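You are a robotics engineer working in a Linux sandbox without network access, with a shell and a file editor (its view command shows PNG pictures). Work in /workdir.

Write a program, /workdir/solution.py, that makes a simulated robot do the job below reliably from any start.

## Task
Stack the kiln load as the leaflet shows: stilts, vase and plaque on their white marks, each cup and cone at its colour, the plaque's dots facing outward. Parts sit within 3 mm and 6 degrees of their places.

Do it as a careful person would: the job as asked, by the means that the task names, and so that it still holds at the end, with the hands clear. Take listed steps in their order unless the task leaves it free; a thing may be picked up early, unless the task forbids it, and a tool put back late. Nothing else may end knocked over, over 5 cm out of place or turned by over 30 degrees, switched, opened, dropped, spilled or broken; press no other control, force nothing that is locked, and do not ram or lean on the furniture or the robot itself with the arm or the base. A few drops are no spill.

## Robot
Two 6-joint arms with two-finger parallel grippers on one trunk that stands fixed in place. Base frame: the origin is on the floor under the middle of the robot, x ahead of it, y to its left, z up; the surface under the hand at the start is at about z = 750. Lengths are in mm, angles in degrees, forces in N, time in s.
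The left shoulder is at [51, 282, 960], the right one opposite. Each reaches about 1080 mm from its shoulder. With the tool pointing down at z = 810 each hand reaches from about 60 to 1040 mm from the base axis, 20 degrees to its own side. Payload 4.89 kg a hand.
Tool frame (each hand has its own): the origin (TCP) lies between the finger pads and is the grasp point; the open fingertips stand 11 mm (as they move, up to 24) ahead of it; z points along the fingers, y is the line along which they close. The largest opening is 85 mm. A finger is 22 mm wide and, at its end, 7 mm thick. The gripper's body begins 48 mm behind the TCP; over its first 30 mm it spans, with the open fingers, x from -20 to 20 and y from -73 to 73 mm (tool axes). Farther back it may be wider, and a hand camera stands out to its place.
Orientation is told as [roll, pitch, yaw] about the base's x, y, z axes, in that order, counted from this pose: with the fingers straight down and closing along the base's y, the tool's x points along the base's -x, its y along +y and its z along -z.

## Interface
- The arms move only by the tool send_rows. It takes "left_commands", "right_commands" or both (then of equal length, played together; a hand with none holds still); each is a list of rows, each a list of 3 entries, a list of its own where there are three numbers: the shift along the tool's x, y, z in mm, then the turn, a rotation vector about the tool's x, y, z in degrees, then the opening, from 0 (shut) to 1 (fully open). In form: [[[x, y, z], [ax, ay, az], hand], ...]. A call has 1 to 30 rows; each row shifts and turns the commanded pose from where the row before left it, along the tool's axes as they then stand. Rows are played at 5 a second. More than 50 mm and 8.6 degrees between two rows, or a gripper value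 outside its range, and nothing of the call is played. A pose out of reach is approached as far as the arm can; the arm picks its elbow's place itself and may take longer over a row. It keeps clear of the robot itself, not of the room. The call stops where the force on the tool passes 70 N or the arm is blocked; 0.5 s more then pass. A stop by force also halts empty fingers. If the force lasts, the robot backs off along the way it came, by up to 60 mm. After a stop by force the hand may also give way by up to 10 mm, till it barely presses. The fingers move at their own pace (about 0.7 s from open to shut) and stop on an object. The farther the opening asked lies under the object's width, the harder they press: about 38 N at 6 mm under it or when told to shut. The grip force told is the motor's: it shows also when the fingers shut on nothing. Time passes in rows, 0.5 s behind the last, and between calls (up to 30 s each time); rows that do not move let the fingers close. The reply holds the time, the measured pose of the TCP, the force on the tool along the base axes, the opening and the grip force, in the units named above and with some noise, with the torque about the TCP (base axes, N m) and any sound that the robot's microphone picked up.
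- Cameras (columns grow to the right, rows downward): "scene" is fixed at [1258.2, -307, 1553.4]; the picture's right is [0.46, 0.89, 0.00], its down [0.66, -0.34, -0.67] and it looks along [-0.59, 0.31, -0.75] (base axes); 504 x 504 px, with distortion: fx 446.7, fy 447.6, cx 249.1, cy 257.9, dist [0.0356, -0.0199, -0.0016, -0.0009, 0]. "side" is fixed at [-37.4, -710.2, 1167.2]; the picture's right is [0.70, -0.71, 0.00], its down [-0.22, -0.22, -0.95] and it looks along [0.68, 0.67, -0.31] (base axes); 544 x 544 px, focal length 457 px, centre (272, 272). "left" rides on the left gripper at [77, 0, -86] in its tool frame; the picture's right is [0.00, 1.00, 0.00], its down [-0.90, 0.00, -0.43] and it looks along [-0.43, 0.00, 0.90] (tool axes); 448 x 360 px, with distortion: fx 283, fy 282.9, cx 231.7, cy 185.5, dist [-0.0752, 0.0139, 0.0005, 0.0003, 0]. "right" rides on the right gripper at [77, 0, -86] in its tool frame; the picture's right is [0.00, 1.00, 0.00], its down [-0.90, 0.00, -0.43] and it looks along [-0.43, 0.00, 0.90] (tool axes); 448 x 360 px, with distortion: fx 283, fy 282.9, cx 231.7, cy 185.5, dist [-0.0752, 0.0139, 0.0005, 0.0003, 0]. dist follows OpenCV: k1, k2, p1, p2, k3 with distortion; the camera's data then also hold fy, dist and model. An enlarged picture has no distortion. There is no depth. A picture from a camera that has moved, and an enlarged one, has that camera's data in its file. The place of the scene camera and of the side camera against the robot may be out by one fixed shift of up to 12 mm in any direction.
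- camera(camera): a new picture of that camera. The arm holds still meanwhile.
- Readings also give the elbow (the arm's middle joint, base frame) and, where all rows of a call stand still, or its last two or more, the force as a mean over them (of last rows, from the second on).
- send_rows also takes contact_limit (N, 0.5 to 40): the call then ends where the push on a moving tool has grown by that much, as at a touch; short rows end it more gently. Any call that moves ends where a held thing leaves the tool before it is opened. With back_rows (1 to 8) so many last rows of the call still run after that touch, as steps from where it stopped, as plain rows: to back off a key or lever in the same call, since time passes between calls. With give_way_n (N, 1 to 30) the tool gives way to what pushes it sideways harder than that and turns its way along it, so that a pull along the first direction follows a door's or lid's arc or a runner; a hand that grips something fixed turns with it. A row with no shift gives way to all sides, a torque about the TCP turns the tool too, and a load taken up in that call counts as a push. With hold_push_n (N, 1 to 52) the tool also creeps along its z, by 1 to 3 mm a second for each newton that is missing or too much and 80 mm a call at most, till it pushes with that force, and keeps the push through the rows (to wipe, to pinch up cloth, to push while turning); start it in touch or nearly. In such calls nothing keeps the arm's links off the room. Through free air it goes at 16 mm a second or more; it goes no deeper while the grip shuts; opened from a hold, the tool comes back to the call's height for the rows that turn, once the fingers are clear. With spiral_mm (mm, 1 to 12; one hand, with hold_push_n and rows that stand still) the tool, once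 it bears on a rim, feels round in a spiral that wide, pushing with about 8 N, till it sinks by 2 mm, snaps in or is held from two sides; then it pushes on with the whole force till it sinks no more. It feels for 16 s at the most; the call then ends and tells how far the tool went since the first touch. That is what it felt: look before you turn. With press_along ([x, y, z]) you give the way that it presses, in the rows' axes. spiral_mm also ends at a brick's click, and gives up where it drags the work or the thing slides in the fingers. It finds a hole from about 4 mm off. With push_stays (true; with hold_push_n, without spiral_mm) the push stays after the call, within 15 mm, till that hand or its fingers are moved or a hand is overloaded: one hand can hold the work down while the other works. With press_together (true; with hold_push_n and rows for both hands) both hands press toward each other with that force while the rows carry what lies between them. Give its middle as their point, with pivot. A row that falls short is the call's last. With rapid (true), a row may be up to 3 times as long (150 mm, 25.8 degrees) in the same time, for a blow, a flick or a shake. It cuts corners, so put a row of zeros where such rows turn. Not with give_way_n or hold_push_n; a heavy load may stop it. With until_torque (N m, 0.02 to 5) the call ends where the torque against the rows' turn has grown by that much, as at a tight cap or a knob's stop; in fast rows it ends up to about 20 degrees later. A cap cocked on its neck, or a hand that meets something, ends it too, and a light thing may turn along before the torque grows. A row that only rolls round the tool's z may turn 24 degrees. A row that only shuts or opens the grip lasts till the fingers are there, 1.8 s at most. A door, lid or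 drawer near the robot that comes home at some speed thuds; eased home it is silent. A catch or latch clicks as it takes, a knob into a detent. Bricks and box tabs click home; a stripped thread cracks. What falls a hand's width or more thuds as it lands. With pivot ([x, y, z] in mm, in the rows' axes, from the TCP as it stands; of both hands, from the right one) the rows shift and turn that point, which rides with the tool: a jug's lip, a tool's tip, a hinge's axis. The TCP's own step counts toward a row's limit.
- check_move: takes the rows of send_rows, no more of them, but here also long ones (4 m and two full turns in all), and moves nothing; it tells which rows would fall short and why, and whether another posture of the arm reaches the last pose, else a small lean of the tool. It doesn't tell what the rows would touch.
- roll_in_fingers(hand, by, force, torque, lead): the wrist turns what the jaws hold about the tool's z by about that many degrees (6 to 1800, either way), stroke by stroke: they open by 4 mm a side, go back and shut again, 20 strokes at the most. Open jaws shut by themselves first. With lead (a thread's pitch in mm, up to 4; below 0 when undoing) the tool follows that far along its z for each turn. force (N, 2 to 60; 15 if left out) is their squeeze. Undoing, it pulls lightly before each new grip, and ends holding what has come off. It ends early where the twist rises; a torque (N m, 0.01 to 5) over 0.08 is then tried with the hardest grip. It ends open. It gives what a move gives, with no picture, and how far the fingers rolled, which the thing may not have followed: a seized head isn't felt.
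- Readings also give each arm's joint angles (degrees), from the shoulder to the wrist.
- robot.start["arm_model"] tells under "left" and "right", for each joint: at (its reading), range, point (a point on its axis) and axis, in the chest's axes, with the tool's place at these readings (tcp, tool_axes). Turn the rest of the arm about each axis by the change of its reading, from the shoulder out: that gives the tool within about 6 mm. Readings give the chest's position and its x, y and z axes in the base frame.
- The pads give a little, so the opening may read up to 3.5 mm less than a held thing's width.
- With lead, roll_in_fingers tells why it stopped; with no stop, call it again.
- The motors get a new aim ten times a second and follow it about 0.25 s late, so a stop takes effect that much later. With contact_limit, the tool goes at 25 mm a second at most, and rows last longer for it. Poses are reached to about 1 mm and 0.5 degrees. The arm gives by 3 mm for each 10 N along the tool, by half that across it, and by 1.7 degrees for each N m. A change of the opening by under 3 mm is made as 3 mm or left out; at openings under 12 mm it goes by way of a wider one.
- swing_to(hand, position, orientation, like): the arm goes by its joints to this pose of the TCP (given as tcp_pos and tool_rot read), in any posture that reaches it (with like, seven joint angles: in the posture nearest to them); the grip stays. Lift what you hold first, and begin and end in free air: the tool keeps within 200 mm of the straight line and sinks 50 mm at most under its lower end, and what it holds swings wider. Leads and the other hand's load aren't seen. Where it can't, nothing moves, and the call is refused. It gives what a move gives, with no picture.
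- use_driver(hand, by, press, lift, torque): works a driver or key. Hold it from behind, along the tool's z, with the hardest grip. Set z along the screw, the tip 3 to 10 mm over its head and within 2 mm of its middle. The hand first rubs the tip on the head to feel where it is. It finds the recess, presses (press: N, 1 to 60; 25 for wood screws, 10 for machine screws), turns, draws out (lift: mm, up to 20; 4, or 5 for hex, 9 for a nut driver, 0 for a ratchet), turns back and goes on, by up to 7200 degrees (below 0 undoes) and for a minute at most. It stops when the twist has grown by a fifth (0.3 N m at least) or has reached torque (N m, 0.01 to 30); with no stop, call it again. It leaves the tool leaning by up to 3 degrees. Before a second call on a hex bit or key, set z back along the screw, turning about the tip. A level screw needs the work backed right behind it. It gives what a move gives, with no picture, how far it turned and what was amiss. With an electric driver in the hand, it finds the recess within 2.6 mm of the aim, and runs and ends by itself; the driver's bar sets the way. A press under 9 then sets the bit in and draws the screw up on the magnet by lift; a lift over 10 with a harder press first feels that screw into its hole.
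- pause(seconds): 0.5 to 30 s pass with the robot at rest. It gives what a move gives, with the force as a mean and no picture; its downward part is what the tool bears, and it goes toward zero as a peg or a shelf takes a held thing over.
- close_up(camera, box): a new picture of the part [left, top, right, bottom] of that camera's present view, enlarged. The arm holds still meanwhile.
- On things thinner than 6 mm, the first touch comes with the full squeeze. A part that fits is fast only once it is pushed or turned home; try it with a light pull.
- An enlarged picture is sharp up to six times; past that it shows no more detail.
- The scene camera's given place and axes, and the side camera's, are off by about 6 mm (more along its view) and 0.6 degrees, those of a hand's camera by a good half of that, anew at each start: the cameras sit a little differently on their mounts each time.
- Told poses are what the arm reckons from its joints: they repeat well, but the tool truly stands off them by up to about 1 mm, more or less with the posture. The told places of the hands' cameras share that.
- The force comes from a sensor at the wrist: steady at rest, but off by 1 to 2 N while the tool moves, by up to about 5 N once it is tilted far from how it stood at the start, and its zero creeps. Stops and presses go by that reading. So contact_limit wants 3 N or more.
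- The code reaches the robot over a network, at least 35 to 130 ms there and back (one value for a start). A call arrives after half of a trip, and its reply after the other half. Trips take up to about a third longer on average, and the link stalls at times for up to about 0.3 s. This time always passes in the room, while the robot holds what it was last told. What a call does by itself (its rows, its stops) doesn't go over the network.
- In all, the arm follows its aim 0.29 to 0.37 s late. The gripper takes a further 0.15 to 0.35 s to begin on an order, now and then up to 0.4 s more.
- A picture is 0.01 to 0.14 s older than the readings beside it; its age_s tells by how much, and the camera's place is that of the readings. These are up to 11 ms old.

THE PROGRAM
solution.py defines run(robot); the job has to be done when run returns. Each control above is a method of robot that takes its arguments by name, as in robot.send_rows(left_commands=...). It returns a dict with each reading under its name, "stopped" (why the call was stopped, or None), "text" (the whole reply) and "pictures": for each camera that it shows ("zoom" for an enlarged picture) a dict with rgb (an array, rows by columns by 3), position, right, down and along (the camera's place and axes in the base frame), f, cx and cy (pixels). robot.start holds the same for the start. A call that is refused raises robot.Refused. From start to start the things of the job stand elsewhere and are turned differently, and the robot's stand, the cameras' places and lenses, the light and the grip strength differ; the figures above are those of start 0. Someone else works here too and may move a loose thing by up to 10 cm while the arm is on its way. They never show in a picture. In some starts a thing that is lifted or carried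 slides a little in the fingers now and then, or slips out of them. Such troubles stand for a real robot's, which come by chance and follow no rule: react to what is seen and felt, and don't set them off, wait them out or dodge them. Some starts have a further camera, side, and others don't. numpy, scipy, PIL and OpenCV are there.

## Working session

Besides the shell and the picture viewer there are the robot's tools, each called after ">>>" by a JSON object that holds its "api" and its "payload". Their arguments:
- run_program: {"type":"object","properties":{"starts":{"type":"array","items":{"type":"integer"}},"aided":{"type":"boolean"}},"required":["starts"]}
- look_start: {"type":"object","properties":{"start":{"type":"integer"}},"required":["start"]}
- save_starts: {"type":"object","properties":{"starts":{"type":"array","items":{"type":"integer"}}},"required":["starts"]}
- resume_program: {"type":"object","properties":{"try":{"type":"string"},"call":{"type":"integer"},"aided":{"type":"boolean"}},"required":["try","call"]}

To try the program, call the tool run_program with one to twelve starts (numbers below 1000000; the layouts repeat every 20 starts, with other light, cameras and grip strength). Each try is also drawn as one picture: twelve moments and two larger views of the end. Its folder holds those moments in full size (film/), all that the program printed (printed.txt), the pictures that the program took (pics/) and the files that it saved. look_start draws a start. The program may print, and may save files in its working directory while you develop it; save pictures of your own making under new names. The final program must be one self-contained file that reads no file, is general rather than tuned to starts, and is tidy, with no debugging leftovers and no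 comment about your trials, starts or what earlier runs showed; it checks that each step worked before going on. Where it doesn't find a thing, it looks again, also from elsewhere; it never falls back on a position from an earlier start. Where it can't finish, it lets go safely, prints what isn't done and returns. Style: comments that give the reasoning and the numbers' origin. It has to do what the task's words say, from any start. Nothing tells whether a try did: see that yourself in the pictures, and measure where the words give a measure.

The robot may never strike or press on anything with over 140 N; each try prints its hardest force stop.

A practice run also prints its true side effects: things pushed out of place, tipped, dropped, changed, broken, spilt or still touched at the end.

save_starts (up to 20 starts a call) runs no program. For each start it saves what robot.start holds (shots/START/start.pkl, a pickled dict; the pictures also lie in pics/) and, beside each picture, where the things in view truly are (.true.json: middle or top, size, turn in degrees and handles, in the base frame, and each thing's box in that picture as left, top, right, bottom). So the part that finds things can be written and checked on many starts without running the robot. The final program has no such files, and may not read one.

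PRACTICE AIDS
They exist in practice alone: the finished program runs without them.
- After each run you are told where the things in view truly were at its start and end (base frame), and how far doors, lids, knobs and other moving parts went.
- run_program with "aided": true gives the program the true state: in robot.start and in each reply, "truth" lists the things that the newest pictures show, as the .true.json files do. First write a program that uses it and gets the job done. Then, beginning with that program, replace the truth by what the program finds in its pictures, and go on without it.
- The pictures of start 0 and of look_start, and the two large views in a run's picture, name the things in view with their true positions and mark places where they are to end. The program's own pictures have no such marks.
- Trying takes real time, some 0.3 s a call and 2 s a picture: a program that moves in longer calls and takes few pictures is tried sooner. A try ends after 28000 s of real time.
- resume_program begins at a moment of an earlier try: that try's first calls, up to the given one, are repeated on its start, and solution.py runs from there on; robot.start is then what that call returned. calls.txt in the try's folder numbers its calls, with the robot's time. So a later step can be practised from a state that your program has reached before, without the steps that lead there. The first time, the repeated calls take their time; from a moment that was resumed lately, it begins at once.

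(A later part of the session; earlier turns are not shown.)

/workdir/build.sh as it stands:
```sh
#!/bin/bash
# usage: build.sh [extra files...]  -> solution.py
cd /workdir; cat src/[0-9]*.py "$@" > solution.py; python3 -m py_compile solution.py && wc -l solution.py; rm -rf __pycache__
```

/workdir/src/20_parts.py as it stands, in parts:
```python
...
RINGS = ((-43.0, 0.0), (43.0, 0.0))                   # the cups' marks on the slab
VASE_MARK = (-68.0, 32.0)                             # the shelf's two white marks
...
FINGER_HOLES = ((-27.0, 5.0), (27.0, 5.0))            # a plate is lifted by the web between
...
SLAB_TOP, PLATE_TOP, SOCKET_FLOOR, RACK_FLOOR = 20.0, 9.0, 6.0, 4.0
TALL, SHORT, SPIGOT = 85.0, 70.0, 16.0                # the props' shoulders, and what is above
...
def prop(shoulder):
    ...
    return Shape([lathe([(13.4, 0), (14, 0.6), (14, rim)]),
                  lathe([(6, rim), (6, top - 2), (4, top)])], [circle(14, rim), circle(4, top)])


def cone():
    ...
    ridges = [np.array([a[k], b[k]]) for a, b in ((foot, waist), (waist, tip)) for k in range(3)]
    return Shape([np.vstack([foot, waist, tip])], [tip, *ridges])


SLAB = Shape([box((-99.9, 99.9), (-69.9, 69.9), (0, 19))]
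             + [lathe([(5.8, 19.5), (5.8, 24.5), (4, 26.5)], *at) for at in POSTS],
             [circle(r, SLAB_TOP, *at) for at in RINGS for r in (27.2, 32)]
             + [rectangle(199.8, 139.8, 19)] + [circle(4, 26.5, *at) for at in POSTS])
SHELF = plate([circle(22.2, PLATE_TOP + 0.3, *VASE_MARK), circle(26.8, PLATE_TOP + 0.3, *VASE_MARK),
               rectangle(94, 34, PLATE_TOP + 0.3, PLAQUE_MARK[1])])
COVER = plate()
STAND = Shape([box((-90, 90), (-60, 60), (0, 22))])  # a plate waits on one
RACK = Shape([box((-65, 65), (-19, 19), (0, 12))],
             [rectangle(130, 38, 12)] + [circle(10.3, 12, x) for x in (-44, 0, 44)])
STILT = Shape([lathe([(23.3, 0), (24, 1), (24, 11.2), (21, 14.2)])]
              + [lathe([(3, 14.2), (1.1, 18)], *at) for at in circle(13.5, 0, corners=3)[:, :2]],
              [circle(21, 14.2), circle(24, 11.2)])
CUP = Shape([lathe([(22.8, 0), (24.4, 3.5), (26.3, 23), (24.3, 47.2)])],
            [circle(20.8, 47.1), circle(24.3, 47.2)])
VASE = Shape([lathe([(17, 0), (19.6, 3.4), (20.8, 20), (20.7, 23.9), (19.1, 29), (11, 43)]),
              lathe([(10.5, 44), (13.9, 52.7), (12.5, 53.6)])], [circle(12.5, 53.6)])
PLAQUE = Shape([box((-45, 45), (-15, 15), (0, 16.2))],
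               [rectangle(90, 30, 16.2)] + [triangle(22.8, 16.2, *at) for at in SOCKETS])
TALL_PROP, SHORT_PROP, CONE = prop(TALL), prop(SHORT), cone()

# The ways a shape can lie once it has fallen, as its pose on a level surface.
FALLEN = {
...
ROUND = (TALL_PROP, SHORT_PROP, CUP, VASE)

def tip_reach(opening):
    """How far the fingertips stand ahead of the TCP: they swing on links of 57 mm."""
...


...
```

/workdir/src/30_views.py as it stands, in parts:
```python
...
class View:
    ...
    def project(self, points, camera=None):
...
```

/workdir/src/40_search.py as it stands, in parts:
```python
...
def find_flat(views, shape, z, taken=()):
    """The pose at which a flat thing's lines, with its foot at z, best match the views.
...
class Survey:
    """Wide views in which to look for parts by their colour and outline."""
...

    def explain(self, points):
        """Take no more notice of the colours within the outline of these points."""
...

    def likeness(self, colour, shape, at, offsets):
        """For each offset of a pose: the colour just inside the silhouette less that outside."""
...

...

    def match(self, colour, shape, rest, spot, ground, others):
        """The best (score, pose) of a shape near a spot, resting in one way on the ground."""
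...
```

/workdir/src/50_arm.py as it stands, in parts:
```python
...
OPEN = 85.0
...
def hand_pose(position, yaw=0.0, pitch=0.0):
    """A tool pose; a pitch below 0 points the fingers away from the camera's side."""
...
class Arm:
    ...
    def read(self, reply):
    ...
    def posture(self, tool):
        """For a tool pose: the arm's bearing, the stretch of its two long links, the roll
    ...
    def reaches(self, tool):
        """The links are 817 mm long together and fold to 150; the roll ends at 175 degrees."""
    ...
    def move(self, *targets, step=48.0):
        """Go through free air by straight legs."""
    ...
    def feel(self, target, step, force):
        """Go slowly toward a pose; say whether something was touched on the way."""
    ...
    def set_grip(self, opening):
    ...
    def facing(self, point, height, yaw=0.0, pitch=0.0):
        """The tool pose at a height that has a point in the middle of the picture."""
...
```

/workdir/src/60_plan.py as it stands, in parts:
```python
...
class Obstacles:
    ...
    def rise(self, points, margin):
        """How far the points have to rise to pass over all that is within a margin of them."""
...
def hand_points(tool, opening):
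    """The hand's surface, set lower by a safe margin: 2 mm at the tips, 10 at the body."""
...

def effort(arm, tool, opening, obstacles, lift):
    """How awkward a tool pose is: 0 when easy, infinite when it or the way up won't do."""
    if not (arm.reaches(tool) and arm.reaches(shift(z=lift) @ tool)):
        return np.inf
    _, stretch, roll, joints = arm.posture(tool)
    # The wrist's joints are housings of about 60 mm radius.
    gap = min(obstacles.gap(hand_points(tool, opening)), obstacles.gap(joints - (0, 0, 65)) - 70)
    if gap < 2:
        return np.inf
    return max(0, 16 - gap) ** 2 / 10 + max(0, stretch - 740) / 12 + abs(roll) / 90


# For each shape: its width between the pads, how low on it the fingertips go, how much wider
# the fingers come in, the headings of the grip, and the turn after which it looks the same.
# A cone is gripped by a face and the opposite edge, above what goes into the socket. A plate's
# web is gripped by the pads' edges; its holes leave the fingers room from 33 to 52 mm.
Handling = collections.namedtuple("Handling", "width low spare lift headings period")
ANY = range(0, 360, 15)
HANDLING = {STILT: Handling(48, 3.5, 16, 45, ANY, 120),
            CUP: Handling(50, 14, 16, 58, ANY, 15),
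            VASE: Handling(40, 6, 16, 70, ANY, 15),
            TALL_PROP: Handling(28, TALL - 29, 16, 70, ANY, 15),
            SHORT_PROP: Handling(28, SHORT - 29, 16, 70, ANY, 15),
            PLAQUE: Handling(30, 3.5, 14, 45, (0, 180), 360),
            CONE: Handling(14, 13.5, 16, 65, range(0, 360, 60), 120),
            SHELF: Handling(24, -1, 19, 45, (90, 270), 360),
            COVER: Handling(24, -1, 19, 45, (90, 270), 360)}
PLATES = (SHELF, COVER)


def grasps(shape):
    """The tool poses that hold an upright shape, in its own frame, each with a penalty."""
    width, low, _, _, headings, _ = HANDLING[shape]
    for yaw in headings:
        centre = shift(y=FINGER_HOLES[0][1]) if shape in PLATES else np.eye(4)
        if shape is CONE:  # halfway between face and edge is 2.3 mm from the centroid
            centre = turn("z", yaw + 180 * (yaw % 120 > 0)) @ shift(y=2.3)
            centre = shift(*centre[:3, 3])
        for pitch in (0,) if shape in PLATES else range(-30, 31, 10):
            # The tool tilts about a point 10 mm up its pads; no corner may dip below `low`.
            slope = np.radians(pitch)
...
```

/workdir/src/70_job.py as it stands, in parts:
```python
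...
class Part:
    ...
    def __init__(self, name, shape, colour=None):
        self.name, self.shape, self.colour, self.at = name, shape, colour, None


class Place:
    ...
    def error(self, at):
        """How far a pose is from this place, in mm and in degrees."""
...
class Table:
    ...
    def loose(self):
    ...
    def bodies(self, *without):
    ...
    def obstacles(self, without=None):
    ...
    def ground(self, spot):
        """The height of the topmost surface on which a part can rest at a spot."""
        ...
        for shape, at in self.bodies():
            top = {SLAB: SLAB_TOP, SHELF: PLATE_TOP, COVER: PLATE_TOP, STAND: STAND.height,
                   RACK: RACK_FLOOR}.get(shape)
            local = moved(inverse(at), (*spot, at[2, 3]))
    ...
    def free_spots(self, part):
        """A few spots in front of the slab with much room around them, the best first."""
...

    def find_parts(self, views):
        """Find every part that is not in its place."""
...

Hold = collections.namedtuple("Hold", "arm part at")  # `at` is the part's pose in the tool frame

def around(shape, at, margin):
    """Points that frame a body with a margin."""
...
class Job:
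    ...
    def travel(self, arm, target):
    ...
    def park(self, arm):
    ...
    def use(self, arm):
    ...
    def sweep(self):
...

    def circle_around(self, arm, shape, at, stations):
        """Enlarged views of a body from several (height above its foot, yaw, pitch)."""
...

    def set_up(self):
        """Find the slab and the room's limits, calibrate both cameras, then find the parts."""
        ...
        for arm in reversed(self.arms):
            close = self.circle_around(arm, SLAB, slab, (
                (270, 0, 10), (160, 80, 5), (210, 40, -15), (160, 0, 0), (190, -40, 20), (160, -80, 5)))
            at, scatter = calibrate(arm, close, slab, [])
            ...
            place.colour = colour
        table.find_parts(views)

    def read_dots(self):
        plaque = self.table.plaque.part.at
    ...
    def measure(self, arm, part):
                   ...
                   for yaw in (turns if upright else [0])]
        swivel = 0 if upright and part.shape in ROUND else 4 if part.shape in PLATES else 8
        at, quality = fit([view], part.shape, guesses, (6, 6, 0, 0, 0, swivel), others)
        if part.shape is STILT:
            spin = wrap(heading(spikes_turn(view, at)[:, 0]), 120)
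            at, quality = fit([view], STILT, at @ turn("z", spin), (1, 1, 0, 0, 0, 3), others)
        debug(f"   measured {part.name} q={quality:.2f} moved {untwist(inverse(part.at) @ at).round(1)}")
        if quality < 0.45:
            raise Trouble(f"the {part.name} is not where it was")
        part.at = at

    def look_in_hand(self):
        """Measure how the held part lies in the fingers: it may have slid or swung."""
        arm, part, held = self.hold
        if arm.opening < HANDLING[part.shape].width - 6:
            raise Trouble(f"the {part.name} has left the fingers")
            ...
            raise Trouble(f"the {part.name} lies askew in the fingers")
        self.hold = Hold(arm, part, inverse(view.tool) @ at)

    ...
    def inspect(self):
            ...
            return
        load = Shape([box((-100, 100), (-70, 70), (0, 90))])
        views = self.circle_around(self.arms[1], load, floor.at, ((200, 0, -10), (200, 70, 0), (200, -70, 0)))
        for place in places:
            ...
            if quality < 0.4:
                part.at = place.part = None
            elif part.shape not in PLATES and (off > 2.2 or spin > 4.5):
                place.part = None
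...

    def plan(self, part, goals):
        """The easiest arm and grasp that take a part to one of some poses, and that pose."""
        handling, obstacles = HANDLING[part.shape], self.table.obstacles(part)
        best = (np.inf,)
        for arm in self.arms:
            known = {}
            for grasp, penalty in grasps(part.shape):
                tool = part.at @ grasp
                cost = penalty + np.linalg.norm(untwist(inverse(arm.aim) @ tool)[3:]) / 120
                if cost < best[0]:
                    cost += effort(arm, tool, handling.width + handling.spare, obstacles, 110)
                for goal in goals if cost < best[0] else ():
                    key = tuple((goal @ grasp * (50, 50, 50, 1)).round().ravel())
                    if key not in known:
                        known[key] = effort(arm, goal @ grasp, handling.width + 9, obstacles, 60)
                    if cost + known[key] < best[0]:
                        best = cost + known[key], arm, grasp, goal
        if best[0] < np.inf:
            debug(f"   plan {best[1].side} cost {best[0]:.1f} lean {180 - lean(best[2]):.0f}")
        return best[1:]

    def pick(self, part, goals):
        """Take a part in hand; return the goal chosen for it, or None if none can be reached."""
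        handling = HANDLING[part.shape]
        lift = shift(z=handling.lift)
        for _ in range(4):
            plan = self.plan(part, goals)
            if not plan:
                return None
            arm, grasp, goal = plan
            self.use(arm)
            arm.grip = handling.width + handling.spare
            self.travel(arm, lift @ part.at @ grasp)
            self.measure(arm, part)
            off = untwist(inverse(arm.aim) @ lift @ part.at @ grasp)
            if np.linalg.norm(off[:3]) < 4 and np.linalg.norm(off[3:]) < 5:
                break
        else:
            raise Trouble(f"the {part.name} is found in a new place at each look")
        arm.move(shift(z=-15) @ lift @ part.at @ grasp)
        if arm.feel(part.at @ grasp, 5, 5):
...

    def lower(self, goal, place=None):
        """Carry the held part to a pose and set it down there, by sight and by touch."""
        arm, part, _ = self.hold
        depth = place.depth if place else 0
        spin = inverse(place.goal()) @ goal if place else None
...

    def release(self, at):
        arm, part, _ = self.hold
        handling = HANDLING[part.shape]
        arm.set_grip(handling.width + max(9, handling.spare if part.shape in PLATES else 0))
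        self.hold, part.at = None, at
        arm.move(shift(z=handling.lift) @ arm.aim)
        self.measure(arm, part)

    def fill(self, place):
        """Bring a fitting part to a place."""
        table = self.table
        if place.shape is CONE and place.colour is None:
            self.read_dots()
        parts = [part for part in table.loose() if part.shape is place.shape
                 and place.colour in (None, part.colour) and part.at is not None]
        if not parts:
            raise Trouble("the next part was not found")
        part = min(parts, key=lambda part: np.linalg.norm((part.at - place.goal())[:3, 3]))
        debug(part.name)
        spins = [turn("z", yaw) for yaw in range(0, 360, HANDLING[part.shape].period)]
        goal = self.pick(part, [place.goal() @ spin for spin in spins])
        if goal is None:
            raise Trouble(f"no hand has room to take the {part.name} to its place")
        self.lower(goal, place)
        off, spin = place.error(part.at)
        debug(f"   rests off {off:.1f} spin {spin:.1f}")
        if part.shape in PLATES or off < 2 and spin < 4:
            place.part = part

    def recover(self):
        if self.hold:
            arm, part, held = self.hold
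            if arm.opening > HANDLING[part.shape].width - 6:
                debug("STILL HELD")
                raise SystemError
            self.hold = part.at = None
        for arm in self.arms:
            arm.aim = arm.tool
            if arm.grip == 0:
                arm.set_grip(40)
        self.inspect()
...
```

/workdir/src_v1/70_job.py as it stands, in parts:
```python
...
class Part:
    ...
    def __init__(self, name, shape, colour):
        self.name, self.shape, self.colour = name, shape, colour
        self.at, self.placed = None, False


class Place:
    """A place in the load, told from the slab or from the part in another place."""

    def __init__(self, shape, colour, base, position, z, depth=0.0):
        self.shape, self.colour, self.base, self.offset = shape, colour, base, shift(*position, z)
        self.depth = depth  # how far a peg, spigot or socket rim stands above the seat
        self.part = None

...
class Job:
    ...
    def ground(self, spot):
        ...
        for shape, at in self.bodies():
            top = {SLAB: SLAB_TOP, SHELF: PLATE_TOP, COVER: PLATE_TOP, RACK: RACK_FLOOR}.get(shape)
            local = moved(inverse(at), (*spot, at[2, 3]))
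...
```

View /workdir/tmp/o.png

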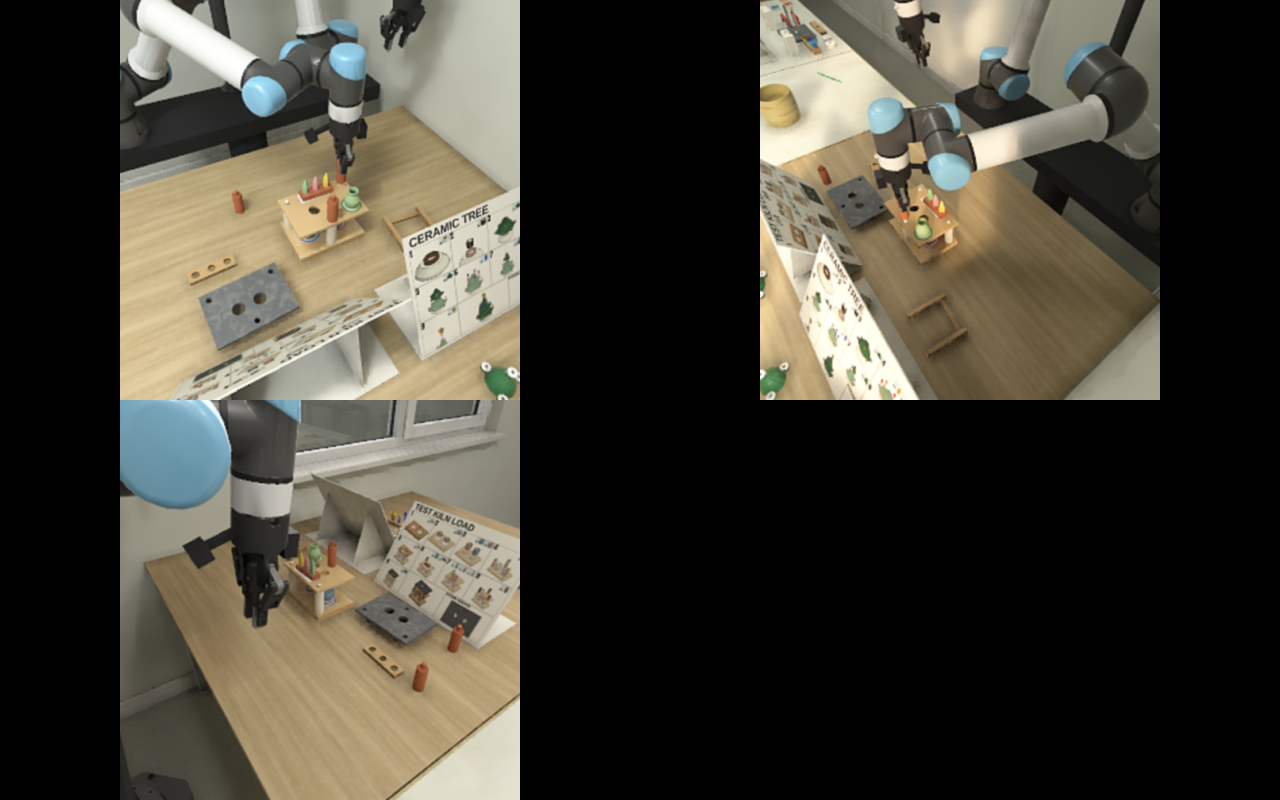

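```bash
cd /workdir && python3 - <<'E'
def sub(f,a,b,n=1):
    s=open(f).read(); assert a in s,(f,a); open(f,'w').write(s.replace(a,b,n))
def between(f,a,b,new):
    s=open(f).read(); i=s.index(a); j=s.index(b,i) if b else len(s); open(f,'w').write(s[:i]+new+s[j:])
f='src/20_parts.py'
sub(f,"STAND = Shape([box((-90, 90), (-60, 60), (0, 22))])  # a plate waits on one","STAND = Shape([box((x - 7, x + 7), (-62, 62), (0, 22)) for x in (-58, 58)])  # under a waiting plate")
sub(f,"[circle(14, rim), circle(4, top)])","\n                 [circle(14, rim), circle(4, top), circle(13.4, 0)])")
sub(f,"top)])], \n","top)])],\n")
sub(f,"[circle(21, 14.2), circle(24, 11.2)])","[circle(21, 14.2), circle(24, 11.2), circle(23.3, 0)])")
sub(f,"[circle(20.8, 47.1), circle(24.3, 47.2)])","[circle(20.8, 47.1), circle(24.3, 47.2), circle(22.8, 0)])")
sub(f,"[circle(12.5, 53.6)])","[circle(12.5, 53.6), circle(17, 0)])")
sub(f,"[rectangle(90, 30, 16.2)] + [","[rectangle(90, 30, z) for z in (16.2, 0)]\n               + [")
sub(f,"[tip, *ridges])","[tip, foot, *ridges])")
between(f,"# The ways a shape can lie","def tip_reach",'''ROUND, PLATES = (TALL_PROP, SHORT_PROP, CUP, VASE), (SHELF, COVER)

# The ways in which a shape can rest, by how many quarter turns in the fingers set it upright.
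UPRIGHT, ON_SIDE, UPSIDE_DOWN = np.eye(4), turn("x", 90), turn("x", 180)
RESTS = {shape: [[UPRIGHT], [ON_SIDE]] for shape in (TALL_PROP, SHORT_PROP, CONE)}
RESTS |= {shape: [[UPRIGHT], [ON_SIDE], [UPSIDE_DOWN]] for shape in (STILT, CUP, VASE)}
RESTS |= {shape: [[UPRIGHT]] for shape in PLATES}
RESTS[PLAQUE] = [[UPRIGHT], [turn("y", 90), turn("y", -90)], [ON_SIDE, turn("x", -90), UPSIDE_DOWN]]


def resting(shape, attitude):
    """A shape in some attitude, with its middle over the origin and its lowest point at 0."""
    middle = moved(attitude, shape.middle)
    return shift(-middle[0], -middle[1], -moved(attitude, shape.points)[:, 2].min()) @ attitude


def turns_to_right(shape, at):
    """How many quarter turns a part is from upright."""
    return max((attitude[2, :3] @ at[2, :3], turns)
               for turns, attitudes in enumerate(RESTS[shape]) for attitude in attitudes)[1]


''')
f='src/40_search.py'
between(f,"    def explain(self","    def likeness",'''    def explain(self, colour, points):
        """Take no more notice of a colour within the outline of these points."""
        for view, colours in zip(self.views, self.colours):
            outline = np.int32(cv2.convexHull(np.float32(view.project(points))))
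            cv2.fillConvexPoly(colours[colour], outline, 0)

''')
between(f,"    def match(self",None,'''    def guesses(self, colour, shape, attitudes, foot, reach, rises=(0,)):
        """For each attitude, the (likeness, pose) that is best near a point; the best first."""
        steps = np.arange(-reach, reach + 1, 3.0)
        offsets = np.array(list(itertools.product(steps, steps, rises)))
        found = []
        for attitude in attitudes:
            at = shift(*foot) @ resting(shape, attitude)
            scores = self.likeness(colour, shape, at, offsets)
            found.append((scores.max(), shift(*offsets[scores.argmax()]) @ at))
        return sorted(found, key=lambda guess: -guess[0])

    def confirm(self, colour, shape, at, others):
        """A pose bettered by the four views that face it most, and a score for it up to 1."""
        middle = moved(at, shape.middle)
        views = sorted(self.views, key=lambda v: abs(v.project(middle) / v.size - 0.5).max())[:4]
        swivel = 0 if shape in (*ROUND, STILT) and lean(at) < 5 else 15
        likeness = self.likeness(colour, shape, at, np.zeros((1, 3)))[0]
        if likeness < 0.2:
            return at, 0.0
        at, quality = fit(views, shape, at, (4, 4, 0, 0, 0, swivel), others)
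        return at, (likeness + quality) / 2


def all_around(shape, rests, tilts=(np.eye(4),)):
    """Rests and tilts of them at every heading that looks different, 15 degrees apart."""
    for rest, tilt in itertools.product(rests, tilts):
        same = {PLAQUE: 180, CONE: 120}.get(shape, 15) if abs((tilt @ rest)[2, 2]) > 0.99 else 360
        for yaw in range(0, same, 15):
            yield turn("z", yaw) @ tilt @ rest
''')
f='src/60_plan.py'
between(f,"def effort(",None,'''def effort(arm, tool, opening, obstacles, lift):
    """How awkward a tool pose is: 0 when easy, infinite when it or the way up won't do."""
    slant = 180 - lean(tool)
    # The fingers have to close nearly level, from no more than 65 degrees off the vertical.
    if abs(tool[2, 1]) > 0.55 or slant > 65:
        return np.inf
    if not (arm.reaches(tool) and arm.reaches(shift(z=lift) @ tool)):
        return np.inf
    _, stretch, roll, joints = arm.posture(tool)
    # The wrist's joints are housings of about 60 mm radius.
    gap = min(obstacles.gap(hand_points(tool, opening)), obstacles.gap(joints - (0, 0, 65)) - 70)
    if gap < 2:
        return np.inf
    return (max(0, 16 - gap) ** 2 / 10 + max(0, stretch - 740) / 12 + abs(roll) / 90
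            + slant / 8 + 20 * abs(tool[2, 1]))


# For each shape: its width between the pads, how low on it the fingertips go (and how high,
# when it is upside down), how much wider the fingers come in, how far they rise to be clear
# of it, the headings of the grip, and the turn after which it looks the same.
# A cone is gripped by a face and the opposite edge, above what goes into the socket.
# A plate is gripped by the web between its finger holes, with the tips just through them.
Handling = collections.namedtuple("Handling", "width low high spare lift headings period")
ANY = range(0, 360, 15)
HANDLING = {STILT: Handling(48, 3.5, 14.5, 16, 45, ANY, 120),
            CUP: Handling(50, 14, 33, 16, 58, ANY, 15),
            VASE: Handling(40, 6, 33, 16, 70, ANY, 15),
            TALL_PROP: Handling(28, TALL - 29, None, 16, 70, ANY, 15),
            SHORT_PROP: Handling(28, SHORT - 29, None, 16, 70, ANY, 15),
            PLAQUE: Handling(30, 3.5, 12.5, 14, 45, (0, 180), 360),
            CONE: Handling(14, 13.5, None, 16, 65, range(0, 360, 60), 120),
            SHELF: Handling(24, -1, None, 19, 45, (90, 270), 360),
            COVER: Handling(24, -1, None, 19, 45, (90, 270), 360)}
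Grasp = collections.namedtuple("Grasp", "tool width opening penalty")


def pinch(point, yaw, pitch, depth, width):
    """The tool pose that has a point in the middle of the pads, so far up from their tips."""
    return hand_pose(point, yaw, pitch) @ shift(z=depth - tip_reach(width))


@functools.cache
def grasps(shape):
    """The ways to hold a shape, as tool poses in its own frame."""
    width, low, high, spare, _, headings, _ = HANDLING[shape]
    if shape in PLATES:  # the shallower grip is for a plate that lies flat on the table
        return [Grasp(pinch((0, FINGER_HOLES[0][1], tips), yaw, 0, 0, width), width, width + spare, penalty)
                for yaw in headings for tips, penalty in ((low, 0), (2.5, 5))]
    found = []
    for yaw, pitch, depth in itertools.product(headings, range(-170, 181, 10), (10, 5)):
        # Halfway between a cone's face and its edge is 2.3 mm from its axis.
        x, y, _ = moved(turn("z", yaw + 180 * (yaw % 120 > 0)), (0, 2.3 * (shape is CONE), 0))
        # The pads' foremost corner comes just to `low`, or to `high`.
        corner = depth * abs(np.cos(np.radians(pitch))) + 11 * abs(np.sin(np.radians(pitch)))
        if abs(pitch) <= 90 or high:
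            point = x, y, low + corner if abs(pitch) <= 90 else high - corner
            found.append(Grasp(pinch(point, yaw, pitch, depth, width), width, width + spare, 10 - depth))
        if shape is PLAQUE and depth == 10:  # on its side it is taken by top and bottom
            tool = shift(z=8) @ turn("z", yaw) @ turn("x", 90) @ pinch((0, 0, 3), 0, pitch, depth, 16)
            found.append(Grasp(tool, 16, 16 + spare, 5))
    # Where there is little room the fingers come in narrower.
    return found + [grasp._replace(opening=grasp.width + 8, penalty=grasp.penalty + 12)
                    for grasp in found]
''')
E
sed -n 1,5p src/70_job.py
```

```text
# ---------------------------------------------------------------------------------------
# What is where
# ---------------------------------------------------------------------------------------
```

```bash
cd /workdir && python3 - <<'E'
def sub(f,a,b,n=1):
    s=open(f).read(); assert a in s,(f,a); open(f,'w').write(s.replace(a,b,n))
def between(f,a,b,new):
    s=open(f).read(); i=s.index(a); j=s.index(b,i) if b else len(s); open(f,'w').write(s[:i]+new+s[j:])
f='src/70_job.py'
sub(f,'''        self.name, self.shape, self.colour, self.at = name, shape, colour, None
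''','''        self.name, self.shape, self.colour = name, shape, colour
        self.at = None
        self.near = []  # points at which to look first, once it is missed

    def middle(self):
        return moved(self.at, self.shape.middle)

    def miss(self):
        if self.at is not None:
            self.at, self.near = None, [self.middle()]
''')
sub(f,'''COVER: PLATE_TOP, STAND: STAND.height,
                   RACK''','''COVER: PLATE_TOP, RACK''')
between(f,"    def find_parts(self, views):","# -------------",'''    def survey(self, views):
        """Views prepared for a search, without the colours of all that is known."""
        survey = Survey(views)
        for part in self.parts:
            if part.at is not None:
                survey.explain(part.colour or "pale", moved(part.at, part.shape.points))
            if part.at is not None and part.shape is SHELF:
                survey.explain("green", moved(part.at, circle(28, PLATE_TOP, *VASE_MARK)))
        for place, ring in zip(self.cups, RINGS):
            for colour in ("pale", place.colour):
                survey.explain(colour, moved(self.slab.at, circle(33, SLAB_TOP, *ring)))
        return survey

    def spots(self, survey, colour, height):
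        """Patches of a colour on the table or the shelf, as points on the surface under them."""
        floors = [TABLE] + [self.shelf.goal()[2, 3] + PLATE_TOP] * bool(self.shelf.part)
        return [np.r_[spot, self.ground(spot)] for floor in floors
                for spot in survey.spots(colour, floor + height)[:20]
                if spot[0] < self.room[0] - 5 and spot[1] < self.room[1] - 10
                and self.ground(spot) >= floor - 3]

    def find_flat_things(self, views):
        """Find the plates on their stands, and the rack in which some cones wait."""
        for part in (*(part for part in self.parts if part.shape in PLATES), self.rack):
            z = TABLE + (0 if part is self.rack else STAND.height)
            at, _ = find_flat(views, part.shape, z, [at for _, at in self.bodies()])
            part.at, _ = fit(views, part.shape, at, (4, 4, 0, 0, 0, 4))
            if part is not self.rack:
                self.stands.append(shift(z=-STAND.height) @ part.at)

    def find_upright(self, views):
        """Find the parts that stand as they should. True ones score over 0.6, others 0.5."""
        survey, sightings = self.survey(views), []
        for shape, colour in dict.fromkeys((p.shape, p.colour) for p in self.parts if p.at is None):
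            for foot in self.spots(survey, colour, 0.75 * shape.height):
                _, at = survey.guesses(colour, shape, all_around(shape, [UPRIGHT]), foot, 24)[0]
                sightings.append((*survey.confirm(colour, shape, at, self.bodies()), shape, colour))
        for at, score, shape, colour in sorted(sightings, key=lambda sighting: -sighting[1]):
            part = next((p for p in self.parts if (p.shape, p.colour) == (shape, colour)
                         and p.at is None), None)
            if part and score > 0.58 and not self.taken(moved(at, shape.middle)):
                part.at = at
                debug(f"found {part.name} {score:.2f} at {at[:3, 3].round()}")

    def taken(self, point):
        """Whether a known part has its middle about here."""
        return any(np.linalg.norm(point - part.middle()) < 12 for part in self.parts
                   if part.at is not None and part.shape not in PLATES)

    def leads(self, part, views):
        """Points at which a missing part may be, however it lies, the likeliest first."""
        if part.shape in PLATES:
            others = [at for shape, at in self.bodies() if shape in (SLAB, *PLATES)]
            return [find_flat(views, part.shape, TABLE + z, others)[0][:3, 3] for z in (22, 0)]
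        survey = self.survey(views)
        attitudes = list(all_around(part.shape, sum(RESTS[part.shape], [])))
        feet = [foot for height in (12, 0.75 * part.shape.height)
                for foot in self.spots(survey, part.colour, height)[:8]]
        guesses = [survey.guesses(part.colour, part.shape, attitudes, foot, 24)[0] for foot in feet]
        guesses.sort(key=lambda guess: -guess[0])
        debug("   leads", [(round(float(s), 2), moved(at, part.shape.middle).round()) for s, at in guesses[:4]])
        return [moved(at, part.shape.middle) for score, at in guesses if score > 0.15]


''')
sub(f,'''Hold = collections.namedtuple("Hold", "arm part at")  # `at` is the part's pose in the tool frame''',
'''# What a hand holds: `at` is the part's pose in the tool frame.
Hold = collections.namedtuple("Hold", "arm part grasp at")''')
between(f,"    def circle_around(","    def set_up",'''    def circle_around(self, arm, points, stations):
        """Enlarged views of some points from several (height above the lowest, yaw, pitch)."""
        self.use(arm)
        middle, obstacles, views = points.mean(axis=0), self.table.obstacles(), []
        for height, yaw, pitch in stations:
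            options = (arm.facing(middle, points[:, 2].min() + height + rise, -yaw * arm.sign * share, less)
                       for share in (1, 0.5, 0) for rise in range(0, 161, 40)
                       for less in range(pitch, -41, -5))
            tool = next((tool for tool in options if effort(arm, tool, OPEN, obstacles, 0) < 11
                         and obstacles.rise(hand_points(tool, OPEN), 25) < -15), None)
            if tool is not None:
                self.travel(arm, tool)
                views.append(arm.look(points))
        return views

''')
sub(f,'''self.circle_around(arm, SLAB, slab, (
                (270, 0, 10), (160, 80, 5), (210, 40, -15), (160, 0, 0), (190, -40, 20), (160, -80, 5)))''','''self.circle_around(arm, around(SLAB, slab, 8), (
                (280, 0, 10), (170, 80, 5), (220, 40, -15), (170, 0, 0), (200, -40, 20), (170, -80, 5)))''')
sub(f,'''        table.find_parts(views)

''','''        table.find_flat_things(views)
        table.find_upright(views)
        self.search(views)

    def study(self, part, point):
        """Look at a point from three sides; say if the part is there, and note how it lies."""
        shape, table = part.shape, self.table
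        reach = shape.radius + 25
        arm = self.arms[int(point[1] < 0)]
        views = self.circle_around(arm, point + box((-reach, reach), (-reach, reach), (-10, 10)),
                                   ((130, 0, 0), (130, 70, 0), (130, -70, 0)))
        if not views:
            return False
        tilts = [np.eye(4)] + [turn(axis, angle) for axis in "xy" for angle in (-18, 18)]
        if shape in PLATES:
            tilts = [np.eye(4)] + [turn(axis, angle) for axis in "xy" for angle in (-7, 7)]
            flat = [find_flat(views, shape, z, [table.slab.at])[0] for z in (point[2], TABLE + 11)]
            guesses = [at @ tilt for at in flat for tilt in tilts]
            play = (6, 6, 11, 4, 4, 3)
        else:
            floor = max(table.ground(point[:2]) - 32, TABLE)
            found = table.survey(views).guesses(
                part.colour, shape, all_around(shape, sum(RESTS[shape], []), tilts),
                (*point[:2], floor), 18, range(0, 37, 6))
            guesses, play = [at for _, at in found[:30]], (3, 3, 4, 9, 9, 9)
        at, _ = fit(views, shape, guesses, play, table.bodies())
        at, quality = fit(views, shape, at, (1.5, 1.5, 1.5, 3, 3, 3), table.bodies())
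        debug(f"NOTE studied {part.name} q={quality:.2f} middle {moved(at, shape.middle)} lean {lean(at):.0f}")
        if quality < 0.45 or table.taken(moved(at, shape.middle)):
            return False
        if shape in (*ROUND, STILT):  # its turn about its own axis doesn't show: put x level
            at = at @ turn("z", heading(at[2, :2]) - 90)
        part.at = at
        return True

    def search(self, views):
        """Follow the leads in wide views to each part that is missing."""
        for part in self.table.parts:
            if part.at is None:
                tried = []
                for point in self.table.leads(part, views)[:4] + part.near:
                    if all(np.linalg.norm(point - other) > 20 for other in tried):
                        tried.append(point)
                        if self.study(part, point):
                            break

''')
sub(f,"        arm, part, held = self.hold\n        if arm.opening < HANDLING[part.shape].width - 6:","        arm, part, grasp, held = self.hold\n        if arm.opening < grasp.width - 6:")
sub(f,"self.hold = Hold(arm, part, inverse(view.tool) @ at)","self.hold = Hold(arm, part, grasp, inverse(view.tool) @ at)")
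sub(f,"        arm, part, held = self.hold\n        base","        arm, part, _, held = self.hold\n        base")
sub(f,'''        load = Shape([box((-100, 100), (-70, 70), (0, 90))])
        views = self.circle_around(self.arms[1], load, floor.at, ((200, 0, -10), (200, 70, 0), (200, -70, 0)))''','''        views = self.circle_around(self.arms[1], moved(floor.at, box((-108, 108), (-78, 78), (0, 100))),
                                   ((200, 0, -10), (200, 70, 0), (200, -70, 0)))''')
sub(f,'''                part.at = place.part = None
''','''                part.miss()
                place.part = None
''')
sub(f,"        if part.shape is STILT:\n            spin","        if part.shape is STILT and upright:\n            spin")
sub(f,"swivel = 0 if upright and part.shape in ROUND else","swivel = 0 if part.shape in (*ROUND, STILT) and abs(part.at[2, 2]) > 0.99 else")
sub(f,'''        if quality < 0.45:
            raise Trouble(f"the {part.name} is not where it was")''','''        if quality < 0.45:
            part.miss()
            raise Trouble(f"the {part.name} is not where it was")''')
between(f,"    def plan(self","    def lower(",'''    def plan(self, part, goals):
        """The easiest (arm, grasp, goal) that takes a part to one of some poses, or None."""
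        obstacles = self.table.obstacles(part)
        ways = [(grasp.penalty + (180 - lean(part.at @ grasp.tool)) / 8, grasp)
                for grasp in grasps(part.shape)]
        ways.sort(key=lambda way: way[0])
        least, best, known = np.inf, None, {}
        for (floor, grasp), arm in itertools.product(ways, self.arms):
            if floor > least:
                break
            tool = part.at @ grasp.tool
            cost = grasp.penalty + effort(arm, tool, grasp.opening, obstacles, 110)
            if cost > least or cost == np.inf:
                continue
            cost += np.linalg.norm(untwist(inverse(arm.aim) @ tool)[3:]) / 120
            for goal in goals:
                key = arm, grasp.width, *(goal @ grasp.tool * (50, 50, 50, 1)).round().ravel()
                if key not in known:
                    known[key] = effort(arm, goal @ grasp.tool, grasp.width + 9, obstacles, 60)
                if cost + known[key] < least:
                    least, best = cost + known[key], (arm, grasp, goal)
        if best:
            debug(f"   plan {best[0].side} cost {least:.1f} lean {180 - lean(part.at @ best[1].tool):.0f}"
                  f" to {180 - lean(best[2] @ best[1].tool):.0f} open {best[1].opening}")
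        return best

    def pick(self, part, goals):
        """Take a part in hand; return the goal chosen for it, or None if none can be reached."""
        lift = HANDLING[part.shape].lift

        def above(share):  # half up and half back along the fingers keeps the part in view
            return shift(z=share * lift / 2) @ part.at @ grasp.tool @ shift(z=-share * lift / 2)

        for _ in range(4):
            plan = self.plan(part, goals)
            if not plan:
                return None
            arm, grasp, goal = plan
            self.use(arm)
            arm.grip = grasp.opening
            self.travel(arm, above(1))
            self.measure(arm, part)
            off = untwist(inverse(arm.aim) @ above(1))
            if np.linalg.norm(off[:3]) < 4 and np.linalg.norm(off[3:]) < 5:
                break
        else:
            raise Trouble(f"the {part.name} is found in a new place at each look")
        arm.move(above(0.75))
        if arm.feel(above(0), 5, 5):
            part.miss()
            raise Trouble(f"the fingers met something on the way down to the {part.name}")
        arm.set_grip(0)
        if abs(arm.opening - grasp.width) > 4:
            found = arm.opening
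            arm.set_grip(grasp.opening)
            part.miss()
            raise Trouble(f"the fingers closed to {found:.0f} mm at the {part.name}")
        # The fingers have centred the part between them.
        held = inverse(arm.tool) @ part.at
        self.hold = Hold(arm, part, grasp, shift(y=(inverse(grasp.tool) - held)[1, 3]) @ held)
        debug(f"   gripped opening {arm.opening} force {arm.force}")
        return goal

''')
sub(f,"        arm, part, _ = self.hold\n        depth","        arm, part = self.hold[:2]\n        depth")
between(f,"    def release(self",None,'''    def release(self, at):
        arm, part, grasp, _ = self.hold
        arm.set_grip(grasp.opening if part.shape in PLATES else grasp.width + 9)
        self.hold, part.at = None, at
        lift = shift(z=HANDLING[part.shape].lift / 2)
        arm.move(lift @ arm.aim @ inverse(lift))
        if turns_to_right(part.shape, at) == 0:
            self.measure(arm, part)
        else:  # on its side it may roll or settle
            part.miss()
            if not self.study(part, part.near[0]):
                raise Trouble(f"the {part.name} did not stay where it was put")

    def set_aside(self, part):
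        """Put a part on a free spot, a quarter turn nearer to upright if the hand has room."""
        turns, spots = turns_to_right(part.shape, part.at), self.table.free_spots(part)
        for rests in RESTS[part.shape][max(turns - 1, 0):turns + 1]:
            # A part that lies is left with its top toward the robot, whence the hand comes next.
            attitudes = [turn("z", yaw) @ rest for rest in rests for yaw in range(0, 360, 30)]
            goal = self.pick(part, [spot @ resting(part.shape, attitude) for spot in spots
                                    for attitude in attitudes if attitude[0, 2] < 0.1])
            if goal is not None:
                return self.lower(goal)
        raise Trouble(f"no hand has room to take the {part.name}")

    def fill(self, place):
        """Bring a fitting part to a place."""
        if place.shape is CONE and place.colour is None:
            self.read_dots()
        parts = [part for part in self.table.loose() if part.shape is place.shape
                 and place.colour in (None, part.colour) and part.at is not None]
        if not parts:
            raise Trouble("the next part was not found")
        part = min(parts, key=lambda part: np.linalg.norm(part.middle() - place.goal()[:3, 3]))
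        debug(part.name)
        goals = [place.goal() @ turn("z", yaw) for yaw in range(0, 360, HANDLING[part.shape].period)]
        for _ in range(5):
            goal = None if turns_to_right(part.shape, part.at) else self.pick(part, goals)
            if goal is not None:
                break
            self.set_aside(part)
        else:
            raise Trouble(f"no hand has room to take the {part.name} to its place")
        self.lower(goal, place)
        off, spin = place.error(part.at)
        debug(f"   rests off {off:.1f} spin {spin:.1f}")
        if part.shape in PLATES or off < 2 and spin < 4:
            place.part = part

    def recover(self):
        if self.hold:
            arm, part, grasp, held = self.hold
            if arm.opening > grasp.width - 6:
                debug("STILL HELD")
                raise SystemError
            part.at, self.hold = arm.tool @ held, None
            part.miss()
            part.near[0][2] = self.table.ground(part.near[0][:2]) + 10
        for arm in self.arms:
            arm.aim = arm.tool
            if arm.grip == 0:
                arm.grip = 40
        views = self.sweep()
        survey = Survey(views)
        for part in self.table.loose():
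            if part.at is not None:
                others = self.table.bodies(part)
                if part.colour:
                    at, score = survey.confirm(part.colour, part.shape, part.at, others)
                else:
                    at, score = fit(views, part.shape, part.at, (4, 4, 0, 0, 0, 3), others)
                debug(f"      confirm {part.name} {score:.2f}")
                if score < 0.5 or np.linalg.norm((at - part.at)[:3, 3]) > 5:
                    part.miss()
        self.inspect()
        self.search(views)

    def run(self):
        self.set_up()
        troubles = 0
        while troubles < 5:
            place = next((place for place in self.table.places if not place.part), None)
            if not place:
                break
            try:
                if place.shape in PLATES:
                    self.inspect()
                    if not all(p.part for p in self.table.places[:self.table.places.index(place)]):
                        troubles += 0.5
                        continue
                self.fill(place)
                troubles += 0 if place.part else 0.5
            except Trouble as trouble:
                print("TROUBLE", trouble)
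                troubles += 1
                self.recover()
        for arm in self.arms:
            self.park(arm)


def run(robot):
    Job(robot).run()
''')
E
cat > tmp/x_cone.py <<'E'
def tru(name):
    return [(t['centre'],t['yaw'],t['tilt']) for t in STATE['truth'] if name in t['name']]
def jobrun(self):
    self.set_up()
    part=[p for p in self.table.parts if p.name=='yellow cone'][0]
    spot=self.table.free_spots(part)[0]; print('spot',spot[:3,3])
    goal=self.pick(part,[spot@shift(z=12)@turn('z',180)@turn('y',40)@turn('z',k) for k in range(0,360,30)])
    arm=self.hold.arm
    self.travel(arm,goal@inverse(self.hold.at)); arm.set_grip(40); self.hold=None; part.at=None
    arm.move(shift(z=80)@arm.aim)
    for alpha,zc in ((45,20),(0,18),(35,20),(45,34),(0,36)):
        c=np.array(tru('yellow')[0][0])
        ok=self.study(part,c); print('TRY',alpha,zc,ok,tru('yellow'))
        if not ok or lean(part.at)<45: break
        arm=self.arms[int(c[1]<0)]
        up=int(np.argmax([ (part.at@turn('z',k))[2,1] for k in (0,120,240)]))*120
        at=part.at@turn('z',up)   # local y up
        corner=11*np.sin(np.radians(alpha))
        best=None
        for yaw,p in ((90,90-alpha),(270,alpha-90),(90,alpha-90),(270,90-alpha)):
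            t=at@pinch((0,-4.68+corner+2.5,zc),yaw,p,0,16)
            e=effort(arm,t,30,self.table.obstacles(part),60)
            print('  opt',yaw,p,e)
            if e<np.inf and (best is None or e<best[0]): best=e,t
        if not best: continue
        t=best[1]; arm.grip=28
        self.travel(arm,shift(z=25)@t); arm.look(around(CONE,at,15))
        tch=arm.feel(shift(z=-6)@t,1.0,4); print('  touch',tch,(arm.tool-t)[2,3],arm.force)
        arm.set_grip(0); print('  closed',arm.opening,arm.force,tru('yellow')); arm.look(around(CONE,at,15))
        try:
            arm.move(shift(z=15)@arm.aim,step=4); print('  lifted',arm.opening,tru('yellow')); arm.look(around(CONE,shift(z=15)@at,15))
            for k in range(3):
                arm.play([arm.aim]*10); print('  wait',arm.opening,tru('yellow'))
            arm.look(around(CONE,shift(z=15)@at,15))
            arm.move(shift(z=-12)@arm.aim,step=4)
        except Trouble as e: print('  LOST',e)
        arm.set_grip(30); arm.move(shift(z=60)@arm.aim); part.at=None
    st=self.table.stands[0]
Job.run=jobrun
E
./build.sh tmp/x_dev.py tmp/x_cone.py
```

```text
1619 solution.py
```

>>> {"api": "run_program", "payload": {"starts": [3], "aided": true}}

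```text
start 3: the program ran to its end; ended at 322 s after 151 calls; force stops 0; side effects: none; picture: runs/013_start3/film.png
truly, at the start (base frame, mm): tall kiln prop middle [594.0, -125.0, 801.0], turned -42.0 degrees; tall kiln prop middle [907.0, 90.0, 801.0], turned 47.0 degrees; tall kiln prop middle [674.0, 160.0, 801.0], turned -119.0 degrees; short kiln prop middle [653.0, -2.0, 793.0], turned -146.0 degrees; short kiln prop middle [972.0, -409.0, 793.0], turned -64.0 degrees; short kiln prop middle [792.0, -449.0, 793.0], turned 134.0 degrees; kiln stilt middle [754.0, 163.0, 759.0], turned 92.0 degrees; unfired pink cup middle [536.0, 262.0, 773.0], turned -18.0 degrees; kiln stilt middle [772.0, 236.0, 759.0], turned 10.0 degrees; unfired blue cup middle [704.0, 310.0, 773.0], turned -168.0 degrees; kiln shelf middle [914.0, 255.0, 776.0], turned -76.0 degrees; kiln cover middle [918.0, -235.0, 776.0], turned -86.0 degrees; unfired green vase middle [527.0, -274.0, 776.0], turned 9.0 degrees; cone plaque middle [765.0, -190.0, 758.0], turned 75.0 degrees; yellow witness cone middle [656.0, -413.0, 777.0], turned -130.0 degrees; pink witness cone middle [694.0, -139.0, 777.0], turned -9.0 degrees
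truly, at the end (base frame, mm): tall kiln prop middle [594.0, -125.0, 801.0], turned -42.0 degrees; tall kiln prop middle [907.0, 90.0, 801.0], turned 47.0 degrees; tall kiln prop middle [674.0, 160.0, 801.0], turned -119.0 degrees; short kiln prop middle [653.0, -2.0, 793.0], turned -146.0 degrees; short kiln prop middle [972.0, -409.0, 793.0], turned -64.0 degrees; short kiln prop middle [792.0, -449.0, 793.0], turned 134.0 degrees; kiln stilt middle [754.0, 163.0, 759.0], turned 92.0 degrees; unfired pink cup middle [536.0, 262.0, 773.0], turned -18.0 degrees; kiln stilt middle [772.0, 236.0, 759.0], turned 10.0 degrees; unfired blue cup middle [704.0, 310.0, 773.0], turned -168.0 degrees; kiln shelf middle [914.0, 255.0, 776.0], turned -76.0 degrees; kiln cover middle [918.0, -235.0, 776.0], turned -86.0 degrees; unfired green vase middle [527.0, -274.0, 776.0], turned 9.0 degrees; cone plaque middle [765.0, -190.0, 758.0], turned 75.0 degrees; yellow witness cone middle [472.0, -6.0, 757.0], turned -95.0 degrees; pink witness cone middle [694.0, -139.0, 777.0], turned -9.0 degrees
placed 0
```

```bash
cd /workdir && grep -v -e found -e TRUE runs/013_start3/log.txt | cut -c1-200
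```

```text
[38 61] right camera calibrated; its views agree within 0.1 mm
[51 90] left camera calibrated; its views agree within 0.3 mm
[51 90] spot [510.3   0.2 750. ]
[51 90]    plan right cost 5.5 lean 10 to 30 open 30
[54 113]    measured yellow cone q=0.95 moved [1.1 0.8 0.  0.  0.  0.8]
[57 120]    gripped opening 14.0 force [-0.3  0.5  0.2]
[66 139] NOTE studied yellow cone q=0.85 middle [472.4  -3.7 757.6] lean 89
[66 139] TRY 45 20 True [([472.0, -4.0, 757.0], -93.0, 90)]
[66 139]   opt 90 45 6.119334615618341
[66 139]   opt 270 -45 7.267983730352434
[66 139]   opt 90 -45 inf
[66 139]   opt 270 45 inf
[70 154]   touch False -3.9752604357782957 [ 0.  -1.9  6.1]
[71 155]   closed 14.0 [-0.1 -0.7  7.4] [([473.0, -3.0, 757.0], -93.0, 90)]
[73 157]   lifted 0.0 [([472.0, -4.0, 757.0], -93.0, 91)]
[75 160]   wait 0.0 [([472.0, -4.0, 757.0], -93.0, 90)]
[76 163]   wait 0.0 [([472.0, -4.0, 757.0], -93.0, 90)]
[77 165]   wait 0.0 [([472.0, -4.0, 757.0], -93.0, 90)]
[87 184] NOTE studied yellow cone q=0.74 middle [472.3  -3.5 757.9] lean 89
[87 184] TRY 0 18 True [([472.0, -4.0, 757.0], -93.0, 90)]
[87 184]   opt 90 90 0.56648242849479
[87 184]   opt 270 -90 1.8088828725781636
[87 184]   opt 90 -90 inf
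[87 184]   opt 270 90 inf
[90 197]   touch True -3.7855294582436727 [ 0.1 -0.2  0.6]
[91 199]   closed 13.2 [0.  0.3 3. ] [([472.0, -4.0, 757.0], -93.0, 90)]
[93 200]       REPLY send_rows stopped in row 5 (right hand): the held thing left the tool; the commanded pose is now the measured one {"right joints allow a turn about the tool's z of": [140.0, -210.
[93 200]   LOST the right arm was stopped: stopped in row 5 (right hand): the held thing left the tool; the commanded pose is now the measured one
[101 215] NOTE studied yellow cone q=0.90 middle [471.9  -4.3 757.6] lean 89
[101 215] TRY 35 20 True [([472.0, -4.0, 757.0], -93.0, 90)]
[101 215]   opt 90 55 4.888834923604884
[101 215]   opt 270 -55 6.021874511532856
[101 215]   opt 90 -55 inf
[101 215]   opt 270 55 inf
[104 229]   touch True -3.513820821985746 [ 0.5 -1.1  1.5]
[105 231]   closed 12.8 [ 0.1 -0.8  4.5] [([472.0, -5.0, 757.0], -93.0, 90)]
[107 232]       REPLY send_rows stopped in row 5 (right hand): the held thing left the tool; the commanded pose is now the measured one {"right joints allow a turn about the tool's z of": [130.0, -210
[107 232]   LOST the right arm was stopped: stopped in row 5 (right hand): the held thing left the tool; the commanded pose is now the measured one
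[115 247] NOTE studied yellow cone q=0.86 middle [471.7  -4.4 757.7] lean 89
[115 247] TRY 45 34 True [([472.0, -5.0, 757.0], -93.0, 90)]
[115 247]   opt 90 45 6.106494452250591
[115 247]   opt 270 -45 7.230945216442266
[115 247]   opt 90 -45 inf
[115 247]   opt 270 45 inf
[119 263]   touch False -4.118674699817689 [ 0.5 -1.8  6.4]
[120 264]   closed 10.4 [-0.2  2.1  6.3] [([472.0, -4.0, 757.0], -95.0, 90)]
[122 266]   lifted 10.4 [([472.0, -6.0, 769.0], -96.0, 90)]
[124 268]   wait 10.4 [([472.0, -6.0, 769.0], -96.0, 90)]
[125 271]   wait 10.4 [([472.0, -6.0, 769.0], -95.0, 90)]
[126 274]   wait 10.4 [([472.0, -6.0, 769.0], -95.0, 90)]
[136 291] NOTE studied yellow cone q=0.91 middle [472.3  -6.  757.3] lean 89
[136 291] TRY 0 36 True [([472.0, -6.0, 757.0], -95.0, 90)]
[136 291]   opt 90 90 0.6649173064966637
[136 291]   opt 270 -90 1.8295080609041854
[136 291]   opt 90 -90 inf
[136 291]   opt 270 90 inf
[140 306]   touch False -3.8442036643692745 [-0.9 -0.7  5. ]
[141 307]   closed 13.6 [-0.2  0.5  7.2] [([472.0, -5.0, 757.0], -95.0, 90)]
[143 309]   lifted 0.0 [([472.0, -6.0, 757.0], -95.0, 90)]
[145 312]   wait 0.0 [([472.0, -6.0, 757.0], -95.0, 90)]
[146 314]   wait 0.0 [([472.0, -6.0, 757.0], -95.0, 90)]
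[147 317]   wait 0.0 [([472.0, -6.0, 757.0], -95.0, 90)]
[151 322] cpu 38.671979928999995
```

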